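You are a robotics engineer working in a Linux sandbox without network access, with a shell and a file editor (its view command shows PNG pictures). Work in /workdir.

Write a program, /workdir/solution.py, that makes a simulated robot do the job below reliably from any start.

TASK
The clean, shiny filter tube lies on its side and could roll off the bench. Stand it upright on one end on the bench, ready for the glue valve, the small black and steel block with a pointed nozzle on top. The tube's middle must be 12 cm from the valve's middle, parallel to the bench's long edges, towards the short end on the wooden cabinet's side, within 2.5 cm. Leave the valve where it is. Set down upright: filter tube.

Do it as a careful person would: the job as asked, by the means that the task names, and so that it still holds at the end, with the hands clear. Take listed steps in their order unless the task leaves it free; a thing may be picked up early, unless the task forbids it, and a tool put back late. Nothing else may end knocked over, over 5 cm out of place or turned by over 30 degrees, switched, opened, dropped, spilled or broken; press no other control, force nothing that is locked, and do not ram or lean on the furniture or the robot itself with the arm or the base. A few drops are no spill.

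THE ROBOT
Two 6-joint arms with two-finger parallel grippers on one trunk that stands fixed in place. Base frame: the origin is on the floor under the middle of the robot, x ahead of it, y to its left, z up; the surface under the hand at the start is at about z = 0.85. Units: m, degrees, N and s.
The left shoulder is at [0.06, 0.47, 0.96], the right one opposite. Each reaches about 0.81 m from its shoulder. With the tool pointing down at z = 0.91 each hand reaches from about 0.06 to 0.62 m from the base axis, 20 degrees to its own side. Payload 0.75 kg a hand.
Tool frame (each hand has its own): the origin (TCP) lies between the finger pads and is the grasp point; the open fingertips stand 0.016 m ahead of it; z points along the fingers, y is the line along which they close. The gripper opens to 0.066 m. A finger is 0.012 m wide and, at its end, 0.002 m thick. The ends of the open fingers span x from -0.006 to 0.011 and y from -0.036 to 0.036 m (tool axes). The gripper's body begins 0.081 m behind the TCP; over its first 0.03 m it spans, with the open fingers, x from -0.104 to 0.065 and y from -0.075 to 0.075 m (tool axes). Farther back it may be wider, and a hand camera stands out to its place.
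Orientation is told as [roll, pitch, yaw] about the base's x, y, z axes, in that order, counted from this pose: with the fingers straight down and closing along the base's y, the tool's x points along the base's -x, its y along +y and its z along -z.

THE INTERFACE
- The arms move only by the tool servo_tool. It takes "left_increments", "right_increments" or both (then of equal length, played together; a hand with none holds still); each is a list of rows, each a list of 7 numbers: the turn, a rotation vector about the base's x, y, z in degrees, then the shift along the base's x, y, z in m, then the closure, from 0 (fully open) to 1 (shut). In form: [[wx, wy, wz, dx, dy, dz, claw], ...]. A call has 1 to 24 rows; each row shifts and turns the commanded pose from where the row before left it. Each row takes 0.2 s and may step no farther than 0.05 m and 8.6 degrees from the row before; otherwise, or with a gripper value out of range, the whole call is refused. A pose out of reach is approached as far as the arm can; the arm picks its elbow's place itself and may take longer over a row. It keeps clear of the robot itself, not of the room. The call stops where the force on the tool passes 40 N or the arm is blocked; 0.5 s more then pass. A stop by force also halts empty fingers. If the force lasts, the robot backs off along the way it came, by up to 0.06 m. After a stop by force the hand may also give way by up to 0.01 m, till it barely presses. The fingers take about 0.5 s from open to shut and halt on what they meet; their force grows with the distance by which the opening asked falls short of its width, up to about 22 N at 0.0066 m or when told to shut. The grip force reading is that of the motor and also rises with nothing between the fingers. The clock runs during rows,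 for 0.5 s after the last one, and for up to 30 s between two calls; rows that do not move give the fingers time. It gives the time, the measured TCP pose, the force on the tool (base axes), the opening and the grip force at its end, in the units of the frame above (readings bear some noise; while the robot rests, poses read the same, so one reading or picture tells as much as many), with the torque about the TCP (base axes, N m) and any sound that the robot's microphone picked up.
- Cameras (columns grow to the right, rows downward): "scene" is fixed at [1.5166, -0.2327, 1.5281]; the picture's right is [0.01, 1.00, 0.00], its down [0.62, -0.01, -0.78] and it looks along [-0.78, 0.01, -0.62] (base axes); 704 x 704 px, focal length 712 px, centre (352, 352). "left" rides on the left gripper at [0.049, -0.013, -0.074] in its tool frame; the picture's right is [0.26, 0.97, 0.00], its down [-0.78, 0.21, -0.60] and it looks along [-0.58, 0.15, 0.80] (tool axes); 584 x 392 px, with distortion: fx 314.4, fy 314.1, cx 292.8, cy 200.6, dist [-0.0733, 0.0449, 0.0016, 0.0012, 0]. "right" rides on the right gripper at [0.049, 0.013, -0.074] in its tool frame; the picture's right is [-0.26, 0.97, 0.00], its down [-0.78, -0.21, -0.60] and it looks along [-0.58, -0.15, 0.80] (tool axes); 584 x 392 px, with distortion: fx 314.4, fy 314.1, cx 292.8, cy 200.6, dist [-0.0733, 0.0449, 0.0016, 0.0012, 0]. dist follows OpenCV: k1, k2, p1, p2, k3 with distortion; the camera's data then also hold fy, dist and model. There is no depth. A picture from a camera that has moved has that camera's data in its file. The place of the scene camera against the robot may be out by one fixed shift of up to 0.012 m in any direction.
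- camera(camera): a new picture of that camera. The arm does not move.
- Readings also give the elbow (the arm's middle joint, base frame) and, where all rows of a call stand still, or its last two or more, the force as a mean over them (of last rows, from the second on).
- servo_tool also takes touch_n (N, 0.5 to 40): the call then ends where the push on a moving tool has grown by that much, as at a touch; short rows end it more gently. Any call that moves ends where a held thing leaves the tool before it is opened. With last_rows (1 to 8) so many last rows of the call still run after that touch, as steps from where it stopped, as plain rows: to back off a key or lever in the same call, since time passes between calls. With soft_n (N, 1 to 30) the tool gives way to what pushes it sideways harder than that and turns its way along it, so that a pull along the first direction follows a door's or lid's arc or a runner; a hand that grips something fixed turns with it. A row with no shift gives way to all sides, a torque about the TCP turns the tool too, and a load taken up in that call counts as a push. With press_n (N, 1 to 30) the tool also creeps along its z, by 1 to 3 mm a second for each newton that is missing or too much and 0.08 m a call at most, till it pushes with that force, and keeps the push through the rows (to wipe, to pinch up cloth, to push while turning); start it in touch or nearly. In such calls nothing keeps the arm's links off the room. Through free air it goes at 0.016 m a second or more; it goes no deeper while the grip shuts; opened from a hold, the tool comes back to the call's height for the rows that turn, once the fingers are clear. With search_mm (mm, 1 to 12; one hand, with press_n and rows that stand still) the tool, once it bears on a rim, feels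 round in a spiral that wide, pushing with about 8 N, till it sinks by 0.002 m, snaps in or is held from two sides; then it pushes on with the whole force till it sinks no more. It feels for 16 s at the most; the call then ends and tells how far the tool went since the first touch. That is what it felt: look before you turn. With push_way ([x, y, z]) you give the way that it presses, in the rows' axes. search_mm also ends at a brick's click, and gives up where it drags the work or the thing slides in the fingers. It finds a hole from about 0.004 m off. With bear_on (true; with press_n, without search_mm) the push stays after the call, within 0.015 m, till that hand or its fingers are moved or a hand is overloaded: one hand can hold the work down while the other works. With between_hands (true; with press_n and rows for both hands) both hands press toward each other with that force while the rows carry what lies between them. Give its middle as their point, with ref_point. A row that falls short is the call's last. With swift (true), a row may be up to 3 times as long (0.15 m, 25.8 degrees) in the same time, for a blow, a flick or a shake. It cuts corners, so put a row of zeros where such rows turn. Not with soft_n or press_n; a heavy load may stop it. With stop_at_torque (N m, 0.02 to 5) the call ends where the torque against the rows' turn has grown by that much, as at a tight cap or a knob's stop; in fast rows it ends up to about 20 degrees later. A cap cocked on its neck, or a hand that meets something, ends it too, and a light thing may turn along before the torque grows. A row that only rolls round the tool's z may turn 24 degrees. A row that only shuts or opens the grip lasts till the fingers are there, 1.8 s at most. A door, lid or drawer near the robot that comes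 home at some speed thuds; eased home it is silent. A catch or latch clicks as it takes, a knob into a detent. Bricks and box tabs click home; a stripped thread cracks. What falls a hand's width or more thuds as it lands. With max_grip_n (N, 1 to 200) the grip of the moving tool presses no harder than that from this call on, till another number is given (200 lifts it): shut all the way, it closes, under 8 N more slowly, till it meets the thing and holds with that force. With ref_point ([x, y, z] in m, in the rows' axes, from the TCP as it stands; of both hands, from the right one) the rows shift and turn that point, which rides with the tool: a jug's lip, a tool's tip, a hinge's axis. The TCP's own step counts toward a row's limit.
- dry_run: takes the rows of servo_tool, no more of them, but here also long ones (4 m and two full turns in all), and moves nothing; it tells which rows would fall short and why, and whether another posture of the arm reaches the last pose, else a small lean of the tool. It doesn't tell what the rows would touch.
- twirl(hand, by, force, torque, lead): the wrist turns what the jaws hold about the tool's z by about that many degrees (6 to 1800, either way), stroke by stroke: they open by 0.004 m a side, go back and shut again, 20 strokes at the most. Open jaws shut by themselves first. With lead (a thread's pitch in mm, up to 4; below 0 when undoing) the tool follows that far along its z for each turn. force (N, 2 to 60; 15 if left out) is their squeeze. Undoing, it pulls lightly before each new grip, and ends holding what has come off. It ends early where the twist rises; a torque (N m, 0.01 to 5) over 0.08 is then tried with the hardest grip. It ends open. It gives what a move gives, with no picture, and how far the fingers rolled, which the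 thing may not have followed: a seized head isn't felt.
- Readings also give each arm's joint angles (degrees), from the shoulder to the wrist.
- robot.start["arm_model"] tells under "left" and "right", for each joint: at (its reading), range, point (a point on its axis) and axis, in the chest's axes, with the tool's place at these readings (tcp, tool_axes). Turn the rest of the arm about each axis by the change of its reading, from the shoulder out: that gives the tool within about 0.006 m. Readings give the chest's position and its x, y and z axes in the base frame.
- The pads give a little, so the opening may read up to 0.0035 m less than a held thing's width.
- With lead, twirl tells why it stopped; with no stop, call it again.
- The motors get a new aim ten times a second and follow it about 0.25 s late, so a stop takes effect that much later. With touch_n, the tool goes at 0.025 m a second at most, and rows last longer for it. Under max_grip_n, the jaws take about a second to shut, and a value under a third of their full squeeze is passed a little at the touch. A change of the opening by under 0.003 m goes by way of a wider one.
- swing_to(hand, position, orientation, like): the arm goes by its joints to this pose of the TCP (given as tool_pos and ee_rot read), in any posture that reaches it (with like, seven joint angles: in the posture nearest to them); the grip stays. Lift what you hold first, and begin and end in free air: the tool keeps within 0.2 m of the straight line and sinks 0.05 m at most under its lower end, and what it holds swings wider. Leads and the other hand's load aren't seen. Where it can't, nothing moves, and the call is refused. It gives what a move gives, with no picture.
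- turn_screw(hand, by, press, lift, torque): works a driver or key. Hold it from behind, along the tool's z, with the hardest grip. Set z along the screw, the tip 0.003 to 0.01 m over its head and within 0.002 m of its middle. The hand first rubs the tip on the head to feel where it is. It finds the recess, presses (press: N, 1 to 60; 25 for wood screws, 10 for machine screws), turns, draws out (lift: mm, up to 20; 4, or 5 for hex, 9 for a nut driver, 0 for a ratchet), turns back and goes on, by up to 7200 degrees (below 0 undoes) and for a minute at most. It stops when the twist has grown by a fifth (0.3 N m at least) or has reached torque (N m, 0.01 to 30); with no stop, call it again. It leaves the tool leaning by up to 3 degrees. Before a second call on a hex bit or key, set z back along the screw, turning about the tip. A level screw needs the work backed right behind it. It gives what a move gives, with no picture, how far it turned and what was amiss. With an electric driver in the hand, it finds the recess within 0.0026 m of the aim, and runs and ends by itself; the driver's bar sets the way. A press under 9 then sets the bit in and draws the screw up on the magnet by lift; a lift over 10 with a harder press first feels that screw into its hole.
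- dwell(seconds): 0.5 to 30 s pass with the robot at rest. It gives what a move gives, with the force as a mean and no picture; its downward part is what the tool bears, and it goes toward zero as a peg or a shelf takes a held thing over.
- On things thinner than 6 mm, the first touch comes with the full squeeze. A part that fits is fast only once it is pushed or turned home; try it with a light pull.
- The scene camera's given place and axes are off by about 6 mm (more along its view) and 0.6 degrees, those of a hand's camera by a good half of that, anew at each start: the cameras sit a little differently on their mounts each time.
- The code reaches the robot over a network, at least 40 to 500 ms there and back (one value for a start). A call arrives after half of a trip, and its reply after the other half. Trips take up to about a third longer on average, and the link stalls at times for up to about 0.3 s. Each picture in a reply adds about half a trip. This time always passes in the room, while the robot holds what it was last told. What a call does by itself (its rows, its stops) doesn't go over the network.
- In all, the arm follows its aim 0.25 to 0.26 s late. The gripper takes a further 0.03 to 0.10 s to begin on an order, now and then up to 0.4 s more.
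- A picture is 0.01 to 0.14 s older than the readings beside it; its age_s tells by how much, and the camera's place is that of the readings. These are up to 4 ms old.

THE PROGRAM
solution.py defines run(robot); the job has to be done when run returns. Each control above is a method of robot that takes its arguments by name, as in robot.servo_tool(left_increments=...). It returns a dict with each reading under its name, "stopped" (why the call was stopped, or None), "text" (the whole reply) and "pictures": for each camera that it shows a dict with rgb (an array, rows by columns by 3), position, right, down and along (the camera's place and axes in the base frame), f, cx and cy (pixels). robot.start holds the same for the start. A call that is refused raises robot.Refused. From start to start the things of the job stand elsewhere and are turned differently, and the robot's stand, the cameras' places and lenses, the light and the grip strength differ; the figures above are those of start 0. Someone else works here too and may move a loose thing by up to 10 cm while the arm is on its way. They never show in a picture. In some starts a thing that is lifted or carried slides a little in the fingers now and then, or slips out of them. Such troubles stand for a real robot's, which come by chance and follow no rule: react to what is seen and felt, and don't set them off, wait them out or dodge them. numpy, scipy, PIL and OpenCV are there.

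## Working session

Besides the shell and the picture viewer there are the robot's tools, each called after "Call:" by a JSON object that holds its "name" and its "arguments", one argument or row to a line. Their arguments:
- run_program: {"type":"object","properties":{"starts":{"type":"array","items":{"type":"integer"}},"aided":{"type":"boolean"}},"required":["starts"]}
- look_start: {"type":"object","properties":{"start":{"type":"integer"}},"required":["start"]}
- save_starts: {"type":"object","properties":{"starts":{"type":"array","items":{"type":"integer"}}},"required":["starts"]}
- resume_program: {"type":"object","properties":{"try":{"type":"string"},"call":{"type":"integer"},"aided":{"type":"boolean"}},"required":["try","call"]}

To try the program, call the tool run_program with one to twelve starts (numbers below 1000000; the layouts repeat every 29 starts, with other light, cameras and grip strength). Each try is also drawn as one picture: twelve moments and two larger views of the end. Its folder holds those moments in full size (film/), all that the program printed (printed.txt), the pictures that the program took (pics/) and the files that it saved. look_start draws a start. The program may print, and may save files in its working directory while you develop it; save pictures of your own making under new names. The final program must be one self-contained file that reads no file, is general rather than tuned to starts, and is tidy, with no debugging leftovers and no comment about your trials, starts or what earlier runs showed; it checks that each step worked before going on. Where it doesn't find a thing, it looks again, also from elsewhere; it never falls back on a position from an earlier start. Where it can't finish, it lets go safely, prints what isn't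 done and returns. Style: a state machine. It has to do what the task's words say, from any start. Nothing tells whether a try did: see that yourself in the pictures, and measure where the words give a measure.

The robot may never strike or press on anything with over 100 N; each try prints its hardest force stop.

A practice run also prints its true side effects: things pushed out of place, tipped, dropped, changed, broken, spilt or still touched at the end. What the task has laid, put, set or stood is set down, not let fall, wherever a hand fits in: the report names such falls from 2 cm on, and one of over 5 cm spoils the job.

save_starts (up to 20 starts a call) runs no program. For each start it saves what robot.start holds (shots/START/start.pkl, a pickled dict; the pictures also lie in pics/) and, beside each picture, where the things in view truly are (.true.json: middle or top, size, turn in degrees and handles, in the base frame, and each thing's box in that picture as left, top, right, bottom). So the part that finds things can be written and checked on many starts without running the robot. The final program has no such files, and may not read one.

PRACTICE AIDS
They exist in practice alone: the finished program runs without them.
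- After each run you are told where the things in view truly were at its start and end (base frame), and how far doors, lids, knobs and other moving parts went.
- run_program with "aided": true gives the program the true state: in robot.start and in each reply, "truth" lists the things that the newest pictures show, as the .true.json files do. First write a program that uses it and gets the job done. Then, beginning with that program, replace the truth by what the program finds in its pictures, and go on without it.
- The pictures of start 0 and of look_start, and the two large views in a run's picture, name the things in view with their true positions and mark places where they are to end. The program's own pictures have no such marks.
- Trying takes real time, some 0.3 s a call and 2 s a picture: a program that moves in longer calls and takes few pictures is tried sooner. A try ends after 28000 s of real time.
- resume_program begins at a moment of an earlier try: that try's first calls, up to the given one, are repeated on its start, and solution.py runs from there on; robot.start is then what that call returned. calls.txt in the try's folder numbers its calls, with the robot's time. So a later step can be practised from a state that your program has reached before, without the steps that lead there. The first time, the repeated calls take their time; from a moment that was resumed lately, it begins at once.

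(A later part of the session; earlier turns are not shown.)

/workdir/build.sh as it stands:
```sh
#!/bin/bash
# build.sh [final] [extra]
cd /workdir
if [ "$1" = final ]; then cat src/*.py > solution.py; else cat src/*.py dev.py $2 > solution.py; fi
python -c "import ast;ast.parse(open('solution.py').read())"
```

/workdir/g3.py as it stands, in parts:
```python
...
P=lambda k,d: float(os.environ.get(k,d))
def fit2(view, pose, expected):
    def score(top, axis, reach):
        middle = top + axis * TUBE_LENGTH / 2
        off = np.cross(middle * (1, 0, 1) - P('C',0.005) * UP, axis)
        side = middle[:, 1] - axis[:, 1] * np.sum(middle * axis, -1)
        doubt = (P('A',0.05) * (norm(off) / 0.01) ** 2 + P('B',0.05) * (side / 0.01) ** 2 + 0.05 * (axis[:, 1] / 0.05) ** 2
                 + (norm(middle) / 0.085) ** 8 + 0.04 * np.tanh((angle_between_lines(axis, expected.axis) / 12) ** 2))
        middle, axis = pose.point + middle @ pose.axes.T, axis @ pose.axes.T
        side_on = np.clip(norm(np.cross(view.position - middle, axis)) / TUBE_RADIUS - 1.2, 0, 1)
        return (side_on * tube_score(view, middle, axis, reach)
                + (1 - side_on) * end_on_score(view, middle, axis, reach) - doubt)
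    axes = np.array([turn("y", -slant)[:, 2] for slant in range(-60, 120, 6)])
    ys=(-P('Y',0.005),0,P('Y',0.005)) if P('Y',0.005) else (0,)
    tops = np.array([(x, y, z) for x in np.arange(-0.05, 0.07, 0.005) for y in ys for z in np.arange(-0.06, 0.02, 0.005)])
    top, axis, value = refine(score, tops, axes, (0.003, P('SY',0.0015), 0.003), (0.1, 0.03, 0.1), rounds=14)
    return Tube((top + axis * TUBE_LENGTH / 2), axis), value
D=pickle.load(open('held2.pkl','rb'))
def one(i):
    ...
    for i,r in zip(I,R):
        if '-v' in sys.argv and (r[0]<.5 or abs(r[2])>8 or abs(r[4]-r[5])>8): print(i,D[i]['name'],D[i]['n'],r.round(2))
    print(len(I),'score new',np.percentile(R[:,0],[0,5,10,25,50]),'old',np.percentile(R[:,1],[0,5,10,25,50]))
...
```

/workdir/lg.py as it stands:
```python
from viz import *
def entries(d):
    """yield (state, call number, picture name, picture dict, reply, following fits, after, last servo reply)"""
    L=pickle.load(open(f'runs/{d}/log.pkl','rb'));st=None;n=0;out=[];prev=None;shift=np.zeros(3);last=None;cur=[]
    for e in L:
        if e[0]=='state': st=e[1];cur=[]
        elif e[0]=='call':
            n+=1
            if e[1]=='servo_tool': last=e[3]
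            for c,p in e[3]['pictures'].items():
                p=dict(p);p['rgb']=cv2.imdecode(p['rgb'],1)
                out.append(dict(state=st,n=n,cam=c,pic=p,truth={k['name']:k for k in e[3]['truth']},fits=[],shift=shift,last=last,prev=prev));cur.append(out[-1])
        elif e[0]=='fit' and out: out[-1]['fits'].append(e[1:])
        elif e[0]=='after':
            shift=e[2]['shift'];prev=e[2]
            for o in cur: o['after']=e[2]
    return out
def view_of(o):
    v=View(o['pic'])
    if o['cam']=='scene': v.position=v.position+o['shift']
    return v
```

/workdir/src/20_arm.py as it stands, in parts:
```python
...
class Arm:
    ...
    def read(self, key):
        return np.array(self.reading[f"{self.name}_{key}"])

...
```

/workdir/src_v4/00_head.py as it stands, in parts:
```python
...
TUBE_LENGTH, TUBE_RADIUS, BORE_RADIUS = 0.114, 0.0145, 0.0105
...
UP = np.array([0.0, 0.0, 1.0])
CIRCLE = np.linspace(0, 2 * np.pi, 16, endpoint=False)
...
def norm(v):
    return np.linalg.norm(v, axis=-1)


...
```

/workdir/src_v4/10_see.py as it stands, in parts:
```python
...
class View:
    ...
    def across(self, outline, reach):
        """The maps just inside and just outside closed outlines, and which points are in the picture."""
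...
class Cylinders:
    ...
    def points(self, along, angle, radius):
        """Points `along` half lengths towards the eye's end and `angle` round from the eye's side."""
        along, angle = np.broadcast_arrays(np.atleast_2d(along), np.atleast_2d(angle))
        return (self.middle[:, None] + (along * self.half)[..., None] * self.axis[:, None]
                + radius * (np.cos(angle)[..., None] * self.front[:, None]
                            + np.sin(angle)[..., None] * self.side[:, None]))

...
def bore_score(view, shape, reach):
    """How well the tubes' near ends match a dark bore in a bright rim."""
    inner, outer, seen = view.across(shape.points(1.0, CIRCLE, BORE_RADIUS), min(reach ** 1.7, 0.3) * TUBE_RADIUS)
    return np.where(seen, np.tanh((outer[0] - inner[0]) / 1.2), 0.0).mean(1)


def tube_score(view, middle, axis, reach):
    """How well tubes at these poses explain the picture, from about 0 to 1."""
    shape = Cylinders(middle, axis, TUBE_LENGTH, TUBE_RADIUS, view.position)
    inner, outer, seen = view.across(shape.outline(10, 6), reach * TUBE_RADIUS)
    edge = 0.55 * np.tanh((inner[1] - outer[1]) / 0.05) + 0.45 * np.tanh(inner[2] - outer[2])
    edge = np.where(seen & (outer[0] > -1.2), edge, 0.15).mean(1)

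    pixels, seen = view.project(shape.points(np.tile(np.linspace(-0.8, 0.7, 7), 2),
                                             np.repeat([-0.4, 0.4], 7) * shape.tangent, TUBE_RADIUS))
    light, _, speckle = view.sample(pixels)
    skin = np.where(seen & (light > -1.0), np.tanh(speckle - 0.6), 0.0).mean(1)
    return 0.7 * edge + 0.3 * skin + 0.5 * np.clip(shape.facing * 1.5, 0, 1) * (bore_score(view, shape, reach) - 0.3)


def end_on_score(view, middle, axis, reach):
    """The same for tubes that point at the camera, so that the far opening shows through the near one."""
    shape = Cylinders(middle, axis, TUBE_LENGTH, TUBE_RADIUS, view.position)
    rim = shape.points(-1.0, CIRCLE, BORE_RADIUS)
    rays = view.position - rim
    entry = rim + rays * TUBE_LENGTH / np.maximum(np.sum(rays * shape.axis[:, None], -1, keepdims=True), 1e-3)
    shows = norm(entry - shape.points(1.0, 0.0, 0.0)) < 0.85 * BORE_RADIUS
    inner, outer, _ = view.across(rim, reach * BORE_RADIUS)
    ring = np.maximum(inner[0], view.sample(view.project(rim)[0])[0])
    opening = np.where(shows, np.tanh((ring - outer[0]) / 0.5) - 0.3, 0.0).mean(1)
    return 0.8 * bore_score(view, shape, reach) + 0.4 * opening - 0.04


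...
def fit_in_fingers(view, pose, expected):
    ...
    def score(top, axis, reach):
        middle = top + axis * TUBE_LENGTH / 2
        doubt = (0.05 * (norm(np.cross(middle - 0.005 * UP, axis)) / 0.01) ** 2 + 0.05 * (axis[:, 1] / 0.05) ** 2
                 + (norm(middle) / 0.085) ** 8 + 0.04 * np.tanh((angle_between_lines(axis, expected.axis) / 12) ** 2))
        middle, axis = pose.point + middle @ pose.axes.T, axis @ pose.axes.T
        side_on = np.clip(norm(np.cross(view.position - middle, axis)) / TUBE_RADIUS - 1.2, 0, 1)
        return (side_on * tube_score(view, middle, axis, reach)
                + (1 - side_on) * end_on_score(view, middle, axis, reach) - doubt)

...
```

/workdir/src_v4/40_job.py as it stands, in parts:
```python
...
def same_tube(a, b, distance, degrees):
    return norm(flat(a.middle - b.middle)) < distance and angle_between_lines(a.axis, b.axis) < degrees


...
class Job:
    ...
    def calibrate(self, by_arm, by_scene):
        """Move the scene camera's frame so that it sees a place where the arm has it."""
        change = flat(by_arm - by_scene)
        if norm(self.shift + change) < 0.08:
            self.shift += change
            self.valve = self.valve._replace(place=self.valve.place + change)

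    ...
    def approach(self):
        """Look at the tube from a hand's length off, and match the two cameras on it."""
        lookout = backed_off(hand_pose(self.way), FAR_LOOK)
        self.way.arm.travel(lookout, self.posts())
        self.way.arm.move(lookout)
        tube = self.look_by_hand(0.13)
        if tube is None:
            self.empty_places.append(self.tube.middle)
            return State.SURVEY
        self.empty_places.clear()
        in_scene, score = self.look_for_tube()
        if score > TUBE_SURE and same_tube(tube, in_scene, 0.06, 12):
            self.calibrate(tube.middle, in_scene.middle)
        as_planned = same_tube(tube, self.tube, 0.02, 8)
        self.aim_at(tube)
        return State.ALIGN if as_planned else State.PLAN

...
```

```bash
cd /workdir; python - <<'E'
s=open('g3.py').read()
s=s.replace("def fit2(","""import viz
def bore_score(view, shape, reach):
    inner, outer, seen = view.across(shape.points(1.0, CIRCLE, BORE_RADIUS), min(reach ** 1.7, 0.3) * TUBE_RADIUS)
    return np.where(seen, np.tanh((outer[0] - inner[0]) / 1.2), P('U',0.0)).mean(1)
viz.bore_score=bore_score
def fit2(""")
open('g3.py','w').write(s)
E
export A=0.03 B=0.03 C=0.01 Y=0; U=0.3 python g3.py -v | tail -28; U=0.15 python g3.py -v | tail -14
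```

```text
90 019_start9 45 [ 0.62  0.51 -1.06  3.97 13.57 30.21  1.13  0.46 14.3 ]
91 019_start9 47 [ 0.61  0.45 -1.91  3.6  13.89 30.6   1.25  0.47 13.65]
101 021_start206 21 [ 0.46  0.42  0.22  0.22 43.34 43.3   0.51  0.45  0.65]
102 021_start206 22 [ 0.45  0.45 -0.85 -0.76 42.62 42.59  0.25  0.46 -0.15]
110 021_start210 24 [ 0.47  0.44 -1.09 -0.54 42.78 42.91  0.74  0.46 -1.3 ]
147 021_start220 40 [ 0.49  0.45 -0.26 -0.76 44.71 45.29 -3.9   0.45  2.54]
148 021_start220 78 [ 0.48  0.43  1.86  1.93 27.05 27.07 -3.94  0.47 -6.75]
149 021_start220 80 [  0.5    0.47   8.65   8.51  30.42  30.35  -3.93   0.47 -11.34]
240 022_start226 68 [ 0.73  0.59 -3.32 -7.35 12.13 31.87 -5.62  0.48 14.34]
242 022_start226 87 [ 0.73  0.55  1.89  6.88 12.05 33.17 -5.5   0.5  14.78]
249 022_start227 29 [0.49 0.45 1.34 1.21 9.89 9.85 4.27 0.49 6.78]
251 022_start227 35 [0.5  0.51 0.8  0.94 9.78 9.37 4.27 0.46 7.08]
264 023_start206 63 [ 0.41  0.4  -0.84 -2.12 14.78 14.26  2.02  0.47 11.64]
338 023_start226 91 [ 0.75  0.5  -0.03 -0.04 22.17 39.62 -3.8   0.51 16.29]
342 023_start226 124 [ 0.74  0.53 -0.26  2.82 22.35 32.54 -4.4   0.48 16.61]
348 023_start230 25 [ 0.49  0.48 -0.59 -0.53 14.02 14.08  2.21  0.48  7.91]
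349 023_start230 27 [ 0.41  0.4  -1.17 -1.08 13.86 13.78  1.35  0.48  8.16]
433 024_start309 21 [ 0.6   0.41 -0.4  -6.75 17.2  36.16 -0.44  0.46 22.05]
434 024_start309 23 [ 0.61  0.39  0.36 -4.94 16.44 32.53 -0.82  0.45 21.3 ]
435 024_start309 25 [ 0.44  0.45 -4.72 -6.21 36.18 30.79 -2.6   0.45 17.57]
436 024_start309 27 [ 0.59  0.45 -1.   -0.9  14.46 30.26 -3.18  0.45 19.26]
437 024_start309 46 [ 0.6   0.44 -0.46  5.29 11.78 33.63 -3.83  0.48 17.02]
438 024_start309 50 [ 0.61  0.38  1.01  5.95 13.16 35.52 -3.39  0.48 18.39]
440 024_start309 53 [ 0.59  0.35 -1.21  4.52 13.67 37.84 -3.51  0.5  18.18]
441 024_start309 54 [ 0.58  0.37 -1.2   4.64 13.38 33.51 -3.33  0.49 18.09]
442 024_start309 56 [ 0.64  0.4  -0.8  -4.29 14.09 37.75 -3.61  0.5  18.65]
110 score new [0.407 0.478 0.503 0.593 0.687] old [0.353 0.401 0.44  0.495 0.636]
lean rms new/old [2.273 2.908] bad [1 1] y std 3.307915517669642 perp 8.293505246020977 6.386038588155157 cpu 0.4694501748090909
342 023_start226 124 [ 0.74  0.53 -0.29  2.82 22.45 32.54 -4.4   0.47 16.76]
348 023_start230 25 [ 0.49  0.48 -0.6  -0.53 13.82 14.08  2.2   0.46  7.87]
349 023_start230 27 [ 0.41  0.4  -1.04 -1.08 13.91 13.78  1.39  0.48  8.08]
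433 024_start309 21 [ 0.58  0.41 -1.12 -6.75 16.5  36.16 -0.47  0.47 21.33]
434 024_start309 23 [ 0.58  0.39  0.42 -4.94 16.55 32.53 -0.81  0.47 21.43]
435 024_start309 25 [ 0.45  0.45 -4.78 -6.21 35.26 30.79 -2.73  0.46 17.06]
436 024_start309 27 [ 0.45  0.45 -4.29 -0.9  37.2  30.26 -1.08  0.47 18.4 ]
437 024_start309 46 [ 0.56  0.44 -0.44  5.29 11.92 33.63 -3.7   0.44 17.17]
438 024_start309 50 [ 0.58  0.38  0.86  5.95 13.18 35.52 -3.39  0.44 18.41]
440 024_start309 53 [ 0.56  0.35 -1.2   4.52 13.71 37.84 -3.43  0.45 18.28]
441 024_start309 54 [ 0.55  0.37 -1.03  4.64 13.13 33.51 -3.32  0.45 17.96]
442 024_start309 56 [ 0.61  0.4  -0.81 -4.29 14.16 37.75 -3.55  0.45 18.7 ]
110 score new [0.407 0.463 0.486 0.568 0.68 ] old [0.353 0.401 0.44  0.495 0.636]
lean rms new/old [2.308 2.908] bad [1 1] y std 3.289074359981521 perp 8.298899617260451 6.367268575610304 cpu 0.46265697605454537
```

```bash
cd /workdir; python - <<'E'
p='src/10_see.py';s=open(p).read()
a="return np.where(seen, np.tanh((outer[0] - inner[0]) / 1.2), 0.0).mean(1)"
assert a in s
s=s.replace(a,"return np.where(seen, np.tanh((outer[0] - inner[0]) / 1.2) - 0.3, 0.0).mean(1)")
a='''    """How well the tubes' near ends match a dark bore in a bright rim."""'''
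assert a in s
s=s.replace(a,'''    """How well the tubes' near ends match a dark bore in a bright rim; 0 where they are out of the picture."""''')
a="* (bore_score(view, shape, reach) - 0.3)"
assert a in s
s=s.replace(a,"* bore_score(view, shape, reach)")
a="return 0.8 * bore_score(view, shape, reach) + 0.4 * opening - 0.04"
assert a in s
s=s.replace(a,"return 0.8 * bore_score(view, shape, reach) + 0.4 * opening + 0.2")
a="doubt = (0.05 * (norm(np.cross(middle - 0.005 * UP, axis)) / 0.01) ** 2"
assert a in s
s=s.replace(a,"doubt = (0.03 * (norm(np.cross(middle - 0.01 * UP, axis)) / 0.01) ** 2")
open(p,'w').write(s)
p='src/40_job.py';s=open(p).read()
assert "norm(self.shift + change) < 0.08" in s and "same_tube(tube, in_scene, 0.06, 12)" in s
s=s.replace("norm(self.shift + change) < 0.08","norm(self.shift + change) < 0.11").replace("same_tube(tube, in_scene, 0.06, 12)","same_tube(tube, in_scene, 0.09, 12)")
open(p,'w').write(s)
s=open('g3.py').read()
s=s[:s.index("import viz")]+"fit2=fit_in_fingers\n"+s[s.index("D=pickle.load"):]
s=s.replace("(r[0]<.5 or abs(r[2])>8 or abs(r[4]-r[5])>8)","(r[0]<.45 or abs(r[2])>6 or (abs(r[4]-r[5])>8 and r[4]>r[5]))")
open('g5.py','w').write(s)
E
STEP=1 python g5.py -v; cat f1_fit.py | head -5
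```

```text
13 019_start15 80 [ 0.8   0.8  -6.57 -6.4  20.73 20.   -0.    0.47  2.34]
102 021_start206 22 [ 0.45  0.45 -0.85 -0.76 42.62 42.59  0.    0.47 -0.15]
125 021_start213 73 [ 0.74  0.71 -7.22 -6.39 44.93 43.59  0.    0.49 10.32]
126 021_start213 75 [ 0.71  0.7  -6.35 -6.31 43.57 43.61 -0.    0.49  8.51]
149 021_start220 80 [  0.5    0.47   8.5    8.51  30.41  30.35  -0.     0.48 -11.3 ]
223 022_start219 88 [ 0.72  0.71 -6.36 -6.41 38.26 38.15  0.    0.49  8.3 ]
248 022_start227 27 [ 0.63  0.63 -6.2   0.4  13.21 10.75  0.    0.46  6.19]
264 023_start206 63 [ 0.43  0.4  -2.16 -2.12 14.14 14.26  0.    0.44 11.9 ]
310 023_start219 105 [ 0.85  0.84 -6.28 -6.28 33.75 33.59  0.    0.47  8.49]
311 023_start219 109 [ 0.81  0.8  -6.14 -6.12 33.82 33.94  0.    0.46  8.71]
349 023_start230 27 [ 0.41  0.4  -1.05 -1.08 13.87 13.78  0.    0.46  8.07]
392 024_start304 22 [ 0.71  0.67 -7.06 -1.47 10.38 23.89  0.    0.44  7.42]
393 024_start304 24 [ 0.7   0.67 -8.5  -2.51 10.71 24.05  0.    0.43  9.04]
435 024_start309 25 [ 0.44  0.45 -4.7  -6.21 36.24 30.79 -0.    0.46 17.57]
462 score new [0.407 0.569 0.606 0.676 0.745] old [0.353 0.47  0.552 0.652 0.73 ]
lean rms new/old [2.218 2.324] bad [2 1] y std 0.0 perp 6.755873629356729 4.80440427366752 cpu 0.46680189308008685
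import os
P=lambda k,d: float(os.environ.get(k,d))
fit_in_hand=fit_in_fingers
```

```bash
cd /workdir; python f1.py | tail -8; python b7.py 200 | head -8; ./build.sh; cat tw_slide.py
```

```text
60 018_2#99 s0.60 sl 33/20 al 42/38 pp 9 y-0/0 lean 11/1
76 018_205#84 s0.59 sl 34/43 al 19/23 pp 1 y0/-0 lean 45/35
88 018_205#246 s0.35 sl -28/-40 al 23/30 pp -9 y-0/0 lean 12/2
100 018_209#190 s0.48 sl 16/8 al 34/41 pp -4 y-0/0 lean 26/35
118 018_211#271 s0.40 sl -26/-41 al 26/36 pp -1 y0/0 lean 15/4
131 018_220#233 s0.66 sl 29/40 al 21/25 pp -0 y-0/0 lean 12/1
135 018_220#270 s0.35 sl -47/-35 al 25/38 pp -9 y-0/-0 lean 27/15
n 156 bad 7 rms 2.020620048773863 score pct [0.316 0.354 0.471 0.659 0.804] cpu 0.48134187301282066
n tubescore valvescore tubeerr valveerr rel edge side cost bear dist
[[ 200.       0.59     0.692    3.628    1.133    1.085   -1.2      0.213    0.402 -179.518    0.997]
 [ 202.95     0.649    0.751    4.546    4.878    1.511   -1.       0.263    0.437 -174.508    1.009]
 [ 229.5      0.87     0.855   14.904   12.711    4.037   -0.       0.428    0.824  139.284    1.155]
 [ 256.05     0.962    0.948   27.892   28.174    9.42     0.8      0.639    4.495  165.861    1.494]
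 [ 259.       1.005    0.963   54.997   45.227   10.897    1.2      0.73     6.205  178.964    1.992]]
[ 202.      0.59    0.86    4.36    7.08    2.85   -0.      0.43    6.2  -106.32    1.16]
[210.     0.92   0.92  55.    45.23   9.83  -1.     0.36   1.39 140.22   1.15]


def TWEAK(job):
    rnd = np.random.default_rng(int(job.robot.start['left_tool_pos'][0] * 1e5))
    left = [2]
    grip = job.grip
    def g():
        if not left[0] or is_standing(job.tube):
            return grip()
        left[0] -= 1
        believed, arm = job.way.hold, job.way.arm
        job.way = job.way._replace(hold=Tube(believed.middle + 0.026 * believed.axis, believed.axis))
        r = grip()
        job.way = job.way._replace(hold=believed); job.last_hold = believed
        key = f"{arm.name}_increments"
        n = int(rnd.integers(2, 9))
        arm.robot.servo_tool(**{key: [[0, 0, 0, 0, 0, 0, 1.0]] * 3}, max_grip_n=1)
        arm.robot.servo_tool(**{key: [[0, 0, 0, 0, 0, 0.011, 1.0]] * n + [[0, 0, 0, 0, 0, 0, 1.0]] * 3})
        arm.reading = arm.robot.servo_tool(**{key: [[0, 0, 0, 0, 0, 0, 1.0]] * 2}, max_grip_n=200)
        return r
    job.grip = g
```

Call:
{"name": "run_program", "arguments": {
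  "starts": [312,313,314,315,316,317,318,319,320,321,322,323],
  "aided": true
}}

```text
start 312: the program ran to its end; ended at 155 s after 136 calls; force stops 0; side effects: none; picture: runs/025_start312/film.png
truly, at the start (base frame, m): filter screen middle [0.443, 0.17, 0.864], turned -90.0 degrees; bench middle top [0.8, -0.08, 0.85], turned -90.0 degrees; glue valve nozzle middle [0.606, -0.232, 0.935], turned -90.0 degrees; glue valve middle [0.606, -0.231, 0.886], turned -90.0 degrees
truly, at the end (base frame, m): filter screen middle [0.607, -0.112, 0.907], turned 98.0 degrees; bench middle top [0.8, -0.08, 0.85], turned -90.0 degrees; parts scale tare button middle [0.524, -0.55, 0.869], slid to -0.0 (shut 0.0, open 0.002); glue valve nozzle middle [0.606, -0.232, 0.935], turned -90.0 degrees
truly, parts that move: parts scale tare button slides from 0 (shut) to 2 (open) mm: -0 at the start, -0 to -0 on the way, -0 at the end; discs drawer slides from 0 (shut) to 190 (open) mm: 0 at the start, 0 to 0 on the way, 0 at the end; seals drawer slides from 0 (shut) to 190 (open) mm: 0 at the start, 0 to 0 on the way, 0 at the end; needle case lid turns from 0 (shut) to 170 (open) degrees: -0 at the start, -0 to -0 on the way, -0 at the end; needles drawer slides from 0 (shut) to 190 (open) mm: 0 at the start, 0 to 0 on the way, 0 at the end; needle case lid turns from 0 (shut) to 170 (open) degrees: -0 at the start, -0 to -0 on the way, -0 at the end; needle case lid turns from 0 (shut) to 170 (open) degrees: -0 at the start, -0 to -0 on the way, -0 at the end; needle case lid turns from 0 (shut) to 170 (open) degrees: -0 at the start, -0 to -0 on the way, -0 at the end
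Done: the filter tube stands 2 mm from its place beside the valve.
surv plan appr surv plan appr plan appr alig grip carr set_ rele surv plan appr plan appr alig grip carr set_ insp carr set_ insp rele surv

start 313: the program ran to its end; ended at 94 s after 81 calls; force stops 0; side effects: none; picture: runs/025_start313/film.png
truly, at the start (base frame, m): filter screen middle [0.443, 0.17, 0.864], turned -90.0 degrees; bench middle top [0.8, -0.08, 0.85], turned -90.0 degrees; glue valve nozzle middle [0.576, -0.053, 0.935], turned -90.0 degrees; glue valve middle [0.576, -0.052, 0.886], turned -90.0 degrees
truly, at the end (base frame, m): filter screen middle [0.579, 0.057, 0.907], turned 94.0 degrees; bench middle top [0.8, -0.08, 0.85], turned -90.0 degrees; parts scale tare button middle [0.524, -0.55, 0.869], slid to -0.0 (shut 0.0, open 0.002)
truly, parts that move: parts scale tare button slides from 0 (shut) to 2 (open) mm: -0 at the start, -0 to -0 on the way, -0 at the end; discs drawer slides from 0 (shut) to 190 (open) mm: 0 at the start, 0 to 0 on the way, 0 at the end; seals drawer slides from 0 (shut) to 190 (open) mm: 0 at the start, 0 to 0 on the way, 0 at the end; needle case lid turns from 0 (shut) to 170 (open) degrees: -0 at the start, -0 to -0 on the way, -0 at the end; needle case lid turns from 0 (shut) to 170 (open) degrees: -0 at the start, -0 to -0 on the way, -0 at the end; needle case lid turns from 0 (shut) to 170 (open) degrees: -0 at the start, -0 to -0 on the way, -0 at the end; nozzle case lid turns from 0 (shut) to 170 (open) degrees: -0 at the start, -0 to -0 on the way, -0 at the end; needle case lid turns from 0 (shut) to 170 (open) degrees: -0 at the start, -0 to -0 on the way, -0 at the end
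Done: the filter tube stands 5 mm from its place beside the valve.
surv plan appr plan appr alig grip carr set_ insp carr set_ insp rele surv

start 314: the program ran to its end; ended at 85 s after 72 calls; force stops 0; side effects: none; picture: runs/025_start314/film.png
truly, at the start (base frame, m): filter screen middle [0.443, 0.17, 0.864], turned -90.0 degrees; bench middle top [0.8, -0.08, 0.85], turned -90.0 degrees; glue valve nozzle middle [0.545, -0.123, 0.935], turned -90.0 degrees; glue valve middle [0.545, -0.122, 0.886], turned -90.0 degrees
truly, at the end (base frame, m): filter screen middle [0.548, 0.0, 0.907], turned 29.0 degrees; bench middle top [0.8, -0.08, 0.85], turned -90.0 degrees; parts scale tare button middle [0.524, -0.55, 0.869], slid to -0.0 (shut 0.0, open 0.002); glue valve nozzle middle [0.545, -0.123, 0.935], turned -90.0 degrees; glue valve middle [0.545, -0.122, 0.886], turned -90.0 degrees
truly, parts that move: parts scale tare button slides from 0 (shut) to 2 (open) mm: -0 at the start, -0 to -0 on the way, -0 at the end; discs drawer slides from 0 (shut) to 190 (open) mm: 0 at the start, 0 to 0 on the way, 0 at the end; seals drawer slides from 0 (shut) to 190 (open) mm: 0 at the start, 0 to 0 on the way, 0 at the end; needle case lid turns from 0 (shut) to 170 (open) degrees: -0 at the start, -0 to -0 on the way, -0 at the end; needles drawer slides from 0 (shut) to 190 (open) mm: 0 at the start, 0 to 0 on the way, 0 at the end; needle case lid turns from 0 (shut) to 170 (open) degrees: -0 at the start, -0 to -0 on the way, -0 at the end; needle case lid turns from 0 (shut) to 170 (open) degrees: -0 at the start, -0 to -0 on the way, -0 at the end; needle case lid turns from 0 (shut) to 170 (open) degrees: -0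 at the start, -0 to -0 on the way, -0 at the end
Done: the filter tube stands 4 mm from its place beside the valve.
surv plan appr plan appr alig grip carr set_ insp carr set_ insp rele surv

start 315: the program ran to its end; ended at 160 s after 130 calls; force stops 0; side effects: none; picture: runs/025_start315/film.png
truly, at the start (base frame, m): filter screen middle [0.443, 0.12, 0.864], turned -90.0 degrees; bench middle top [0.8, -0.13, 0.85], turned -90.0 degrees; glue valve nozzle middle [0.625, -0.25, 0.935], turned -90.0 degrees; glue valve middle [0.625, -0.249, 0.886], turned -90.0 degrees
truly, at the end (base frame, m): filter screen middle [0.627, -0.132, 0.907], turned 90.0 degrees; bench middle top [0.8, -0.13, 0.85], turned -90.0 degrees; parts scale tare button middle [0.524, -0.6, 0.869], slid to -0.0 (shut 0.0, open 0.002); glue valve nozzle middle [0.625, -0.25, 0.935], turned -90.0 degrees
truly, parts that move: parts scale tare button slides from 0 (shut) to 2 (open) mm: -0 at the start, -0 to -0 on the way, -0 at the end; discs drawer slides from 0 (shut) to 190 (open) mm: 0 at the start, 0 to 0 on the way, 0 at the end; seals drawer slides from 0 (shut) to 190 (open) mm: 0 at the start, 0 to 0 on the way, 0 at the end; needle case lid turns from 0 (shut) to 170 (open) degrees: -0 at the start, -0 to -0 on the way, -0 at the end; needles drawer slides from 0 (shut) to 190 (open) mm: 0 at the start, 0 to 0 on the way, 0 at the end; needle case lid turns from 0 (shut) to 170 (open) degrees: -0 at the start, -0 to -0 on the way, -0 at the end; needle case lid turns from 0 (shut) to 170 (open) degrees: -0 at the start, -0 to -0 on the way, -0 at the end; nozzle case lid turns from 0 (shut) to 170 (open) degrees: -0 at the start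, -0 to -0 on the way, -0 at the end
Done: the filter tube stands 3 mm from its place beside the valve.
surv plan appr alig grip carr set_ rele surv plan appr plan appr alig grip carr set_ insp carr set_ insp rele surv

start 316: the program ran to its end; ended at 75 s after 75 calls; force stops 0; side effects: none; picture: runs/025_start316/film.png
truly, at the start (base frame, m): filter screen middle [0.443, 0.02, 0.864], turned -90.0 degrees; bench middle top [0.8, -0.23, 0.85], turned -90.0 degrees; glue valve nozzle middle [0.502, -0.136, 0.935], turned -90.0 degrees; glue valve middle [0.502, -0.135, 0.886], turned -90.0 degrees
truly, at the end (base frame, m): filter screen middle [0.506, -0.021, 0.907], turned 19.0 degrees; bench middle top [0.8, -0.23, 0.85], turned -90.0 degrees; glue valve nozzle middle [0.502, -0.136, 0.935], turned -90.0 degrees; glue valve middle [0.502, -0.135, 0.886], turned -90.0 degrees
truly, parts that move: discs drawer slides from 0 (shut) to 190 (open) mm: 0 at the start, 0 to 0 on the way, 0 at the end; seals drawer slides from 0 (shut) to 190 (open) mm: 0 at the start, 0 to 0 on the way, 0 at the end; needle case lid turns from 0 (shut) to 170 (open) degrees: -0 at the start, -0 to -0 on the way, -0 at the end; needles drawer slides from 0 (shut) to 190 (open) mm: 0 at the start, 0 to 0 on the way, 0 at the end; needle case lid turns from 0 (shut) to 170 (open) degrees: -0 at the start, -0 to -0 on the way, -0 at the end; needle case lid turns from 0 (shut) to 170 (open) degrees: -0 at the start, -0 to -0 on the way, -0 at the end; nozzle case lid turns from 0 (shut) to 170 (open) degrees: -0 at the start, -0 to -0 on the way, -0 at the end; needle case lid turns from 0 (shut) to 170 (open) degrees: -0 at the start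, -0 to -0 on the way, -0 at the end
Done: the filter tube stands 2 mm from its place beside the valve.
surv plan appr alig grip carr set_ insp carr set_ insp rele surv

start 317: the program ran to its end; ended at 84 s after 79 calls; force stops 0; side effects: none; picture: runs/025_start317/film.png
truly, at the start (base frame, m): filter screen middle [0.493, 0.07, 0.864], turned -90.0 degrees; bench middle top [0.85, -0.18, 0.85], turned -90.0 degrees; glue valve nozzle middle [0.523, -0.201, 0.935], turned -90.0 degrees; glue valve middle [0.523, -0.2, 0.886], turned -90.0 degrees
truly, at the end (base frame, m): filter screen middle [0.527, -0.087, 0.907], turned 36.0 degrees; bench middle top [0.85, -0.18, 0.85], turned -90.0 degrees; glue valve nozzle middle [0.523, -0.201, 0.935], turned -90.0 degrees; glue valve middle [0.523, -0.2, 0.886], turned -90.0 degrees
truly, parts that move: discs drawer slides from 0 (shut) to 190 (open) mm: 0 at the start, 0 to 0 on the way, 0 at the end; seals drawer slides from 0 (shut) to 190 (open) mm: 0 at the start, 0 to 0 on the way, 0 at the end; needle case lid turns from 0 (shut) to 170 (open) degrees: -0 at the start, -0 to -0 on the way, -0 at the end; needles drawer slides from 0 (shut) to 190 (open) mm: 0 at the start, 0 to 0 on the way, 0 at the end; needle case lid turns from 0 (shut) to 170 (open) degrees: -0 at the start, -0 to -0 on the way, -0 at the end; needle case lid turns from 0 (shut) to 170 (open) degrees: -0 at the start, -0 to -0 on the way, -0 at the end; needle case lid turns from 0 (shut) to 170 (open) degrees: -0 at the start, -0 to -0 on the way, -0 at the end; nozzle case lid turns from 0 (shut) to 170 (open) degrees: -0 at the start, -0 to -0 on the way, -0 at the end
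Done: the filter tube stands 9 mm from its place beside the valve.
surv plan appr plan appr alig grip carr set_ insp carr set_ insp rele surv

start 318: the program ran to its end; ended at 210 s after 193 calls; force stops 0; side effects: none; picture: runs/025_start318/film.png
truly, at the start (base frame, m): filter screen middle [0.443, 0.12, 0.864], turned -90.0 degrees; bench middle top [0.8, -0.13, 0.85], turned -90.0 degrees; rubber stamp middle [0.52, 0.78, 0.889], turned -85.0 degrees; glue valve nozzle middle [0.614, -0.194, 0.935], turned -90.0 degrees; glue valve middle [0.614, -0.193, 0.886], turned -90.0 degrees; ink pad middle [0.6, 0.645, 0.858], turned -90.0 degrees; stock card middle [0.61, 0.775, 0.85], its own corners [[0.57, 0.837, 0.85], [0.574, 0.71, 0.85], [0.65, 0.713, 0.85], [0.646, 0.84, 0.85]], 100% lying open
truly, at the end (base frame, m): filter screen middle [0.614, -0.07, 0.907], turned 106.0 degrees; bench middle top [0.8, -0.13, 0.85], turned -90.0 degrees; parts scale tare button middle [0.524, -0.6, 0.869], slid to -0.0 (shut 0.0, open 0.002)
truly, parts that move: parts scale tare button slides from 0 (shut) to 2 (open) mm: -0 at the start, -0 to -0 on the way, -0 at the end; discs drawer slides from 0 (shut) to 190 (open) mm: 0 at the start, 0 to 0 on the way, 0 at the end; screens drawer slides from 0 (shut) to 190 (open) mm: 0 at the start, 0 to 0 on the way, 0 at the end; seals drawer slides from 0 (shut) to 190 (open) mm: 0 at the start, 0 to 0 on the way, 0 at the end; needle case lid turns from 0 (shut) to 170 (open) degrees: -0 at the start, -0 to -0 on the way, -0 at the end; needle case lid turns from 0 (shut) to 170 (open) degrees: -0 at the start, -0 to -0 on the way, -0 at the end; needle case lid turns from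 0 (shut) to 170 (open) degrees: -0 at the start, -0 to -0 on the way, -0 at the end; nozzle case lid turns from 0 (shut) to 170 (open) degrees: -0 at the start, -0 to -0 on the way, -0 at the end
Done: the filter tube stands 3 mm from its place beside the valve.
surv plan appr alig grip carr set_ rele surv plan appr alig grip carr set_ insp carr set_ rele surv plan appr alig grip carr set_ insp carr set_ insp rele surv

start 319: the program ran to its end; ended at 73 s after 70 calls; force stops 0; side effects: none; picture: runs/025_start319/film.png
truly, at the start (base frame, m): filter screen middle [0.443, 0.07, 0.864], turned -90.0 degrees; bench middle top [0.8, -0.18, 0.85], turned -90.0 degrees; glue valve nozzle middle [0.552, -0.132, 0.935], turned -90.0 degrees; glue valve middle [0.552, -0.131, 0.886], turned -90.0 degrees
truly, at the end (base frame, m): filter screen middle [0.557, -0.015, 0.907], turned 29.0 degrees; bench middle top [0.8, -0.18, 0.85], turned -90.0 degrees; glue valve nozzle middle [0.552, -0.132, 0.935], turned -90.0 degrees; glue valve middle [0.552, -0.131, 0.886], turned -90.0 degrees
truly, parts that move: discs drawer slides from 0 (shut) to 190 (open) mm: 0 at the start, 0 to 0 on the way, 0 at the end; seals drawer slides from 0 (shut) to 190 (open) mm: 0 at the start, 0 to 0 on the way, 0 at the end; needle case lid turns from 0 (shut) to 170 (open) degrees: -0 at the start, -0 to -0 on the way, -0 at the end; needle case lid turns from 0 (shut) to 170 (open) degrees: -0 at the start, -0 to -0 on the way, -0 at the end; needle case lid turns from 0 (shut) to 170 (open) degrees: -0 at the start, -0 to -0 on the way, -0 at the end; nozzle case lid turns from 0 (shut) to 170 (open) degrees: -0 at the start, -0 to -0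 on the way, -0 at the end
Done: the filter tube stands 6 mm from its place beside the valve.
surv plan appr plan appr alig grip carr set_ insp carr set_ insp rele surv

start 320: the program ran to its end; ended at 98 s after 84 calls; force stops 0; side effects: none; picture: runs/025_start320/film.png
truly, at the start (base frame, m): filter screen middle [0.443, 0.12, 0.864], turned -90.0 degrees; bench middle top [0.8, -0.13, 0.85], turned -90.0 degrees; glue valve nozzle middle [0.492, -0.053, 0.935], turned -90.0 degrees; glue valve middle [0.492, -0.052, 0.886], turned -90.0 degrees
truly, at the end (base frame, m): filter screen middle [0.497, 0.061, 0.907], turned -93.0 degrees; bench middle top [0.8, -0.13, 0.85], turned -90.0 degrees; parts scale tare button middle [0.524, -0.6, 0.869], slid to -0.0 (shut 0.0, open 0.002); glue valve nozzle middle [0.492, -0.053, 0.935], turned -90.0 degrees
truly, parts that move: parts scale tare button slides from 0 (shut) to 2 (open) mm: -0 at the start, -0 to -0 on the way, -0 at the end; discs drawer slides from 0 (shut) to 190 (open) mm: 0 at the start, 0 to 0 on the way, 0 at the end; seals drawer slides from 0 (shut) to 190 (open) mm: 0 at the start, 0 to 0 on the way, 0 at the end; needle case lid turns from 0 (shut) to 170 (open) degrees: -0 at the start, -0 to -0 on the way, -0 at the end; screens drawer slides from 0 (shut) to 190 (open) mm: 0 at the start, 0 to 0 on the way, 0 at the end; coils drawer slides from 0 (shut) to 190 (open) mm: 0 at the start, 0 to 0 on the way, 0 at the end; needle case lid turns from 0 (shut) to 170 (open) degrees: -0 at the start, -0 to -0 on the way, -0 at the end; needle case lid turns from 0 (shut) to 170 (open) degrees: -0 at the start, -0 to -0 on the way, -0 at the end
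Done: the filter tube stands 5 mm from its place beside the valve.
surv plan appr plan appr plan appr plan appr alig grip carr set_ insp carr set_ insp rele surv

start 321: the program ran to its end; ended at 86 s after 84 calls; force stops 0; side effects: none; picture: runs/025_start321/film.png
truly, at the start (base frame, m): filter screen middle [0.443, 0.12, 0.864], turned -90.0 degrees; bench middle top [0.8, -0.13, 0.85], turned -90.0 degrees; glue valve nozzle middle [0.557, -0.108, 0.935], turned -90.0 degrees; glue valve middle [0.557, -0.107, 0.886], turned -90.0 degrees
truly, at the end (base frame, m): filter screen middle [0.563, 0.01, 0.907], turned 89.0 degrees; bench middle top [0.8, -0.13, 0.85], turned -90.0 degrees; parts scale tare button middle [0.524, -0.6, 0.869], slid to -0.0 (shut 0.0, open 0.002); glue valve nozzle middle [0.557, -0.108, 0.935], turned -90.0 degrees
truly, parts that move: parts scale tare button slides from 0 (shut) to 2 (open) mm: -0 at the start, -0 to -0 on the way, -0 at the end; discs drawer slides from 0 (shut) to 190 (open) mm: 0 at the start, 0 to 0 on the way, 0 at the end; seals drawer slides from 0 (shut) to 190 (open) mm: 0 at the start, 0 to 0 on the way, 0 at the end; needle case lid turns from 0 (shut) to 170 (open) degrees: -0 at the start, -0 to -0 on the way, -0 at the end; needle case lid turns from 0 (shut) to 170 (open) degrees: -0 at the start, -0 to -0 on the way, -0 at the end; needle case lid turns from 0 (shut) to 170 (open) degrees: -0 at the start, -0 to -0 on the way, -0 at the end; nozzle case lid turns from 0 (shut) to 170 (open) degrees: -0 at the start, -0 to -0 on the way, -0 at the end; needle case lid turns from 0 (shut) to 170 (open) degrees: -0 at the start, -0 to -0 on the way,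 -0 at the end
Done: the filter tube stands 4 mm from its place beside the valve.
surv plan appr plan appr alig grip carr set_ insp carr set_ insp rele surv

start 322: the program ran to its end; ended at 80 s after 75 calls; force stops 0; side effects: none; picture: runs/025_start322/film.png
truly, at the start (base frame, m): filter screen middle [0.493, 0.12, 0.864], turned -90.0 degrees; bench middle top [0.85, -0.13, 0.85], turned -90.0 degrees; glue valve nozzle middle [0.598, -0.086, 0.935], turned -90.0 degrees; glue valve middle [0.598, -0.085, 0.886], turned -90.0 degrees
truly, at the end (base frame, m): filter screen middle [0.604, 0.026, 0.907], turned 31.0 degrees; bench middle top [0.85, -0.13, 0.85], turned -90.0 degrees
truly, parts that move: discs drawer slides from 0 (shut) to 190 (open) mm: 0 at the start, 0 to 0 on the way, 0 at the end; seals drawer slides from 0 (shut) to 190 (open) mm: 0 at the start, 0 to 0 on the way, 0 at the end; needle case lid turns from 0 (shut) to 170 (open) degrees: -0 at the start, -0 to -0 on the way, -0 at the end; needle case lid turns from 0 (shut) to 170 (open) degrees: -0 at the start, -0 to -0 on the way, -0 at the end; needle case lid turns from 0 (shut) to 170 (open) degrees: -0 at the start, -0 to -0 on the way, -0 at the end; nozzle case lid turns from 0 (shut) to 170 (open) degrees: -0 at the start, -0 to -0 on the way, -0 at the end
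Done: the filter tube stands 3 mm from its place beside the valve.
surv plan appr plan appr alig grip carr set_ insp carr set_ insp rele surv

start 323: the program ran to its end; ended at 162 s after 128 calls; force stops 0; side effects: none; picture: runs/025_start323/film.png
truly, at the start (base frame, m): filter screen middle [0.493, 0.07, 0.864], turned -90.0 degrees; bench middle top [0.85, -0.18, 0.85], turned -90.0 degrees; glue valve nozzle middle [0.603, -0.212, 0.935], turned -90.0 degrees; glue valve middle [0.603, -0.211, 0.886], turned -90.0 degrees
truly, at the end (base frame, m): filter screen middle [0.6, -0.085, 0.907], turned 59.0 degrees; bench middle top [0.85, -0.18, 0.85], turned -90.0 degrees; glue valve nozzle middle [0.603, -0.212, 0.935], turned -90.0 degrees
truly, parts that move: discs drawer slides from 0 (shut) to 190 (open) mm: 0 at the start, 0 to 0 on the way, 0 at the end; needle case lid turns from 0 (shut) to 170 (open) degrees: -0 at the start, -0 to -0 on the way, -0 at the end; needle case lid turns from 0 (shut) to 170 (open) degrees: -0 at the start, -0 to -0 on the way, -0 at the end; needle case lid turns from 0 (shut) to 170 (open) degrees: -0 at the start, -0 to -0 on the way, -0 at the end; nozzle case lid turns from 0 (shut) to 170 (open) degrees: -0 at the start, -0 to -0 on the way, -0 at the end; seals drawer slides from 0 (shut) to 190 (open) mm: 0 at the start, 0 to 0 on the way, 0 at the end
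Done: the filter tube stands 6 mm from its place beside the valve.
surv plan appr alig plan appr plan appr alig grip carr !the tube slid in the fingers reco carr !the right arm was stopped: stopped in row 1 (right hand): the held thing left the tool; th reco surv plan appr alig grip carr set_ insp carr set_ insp rele surv
```

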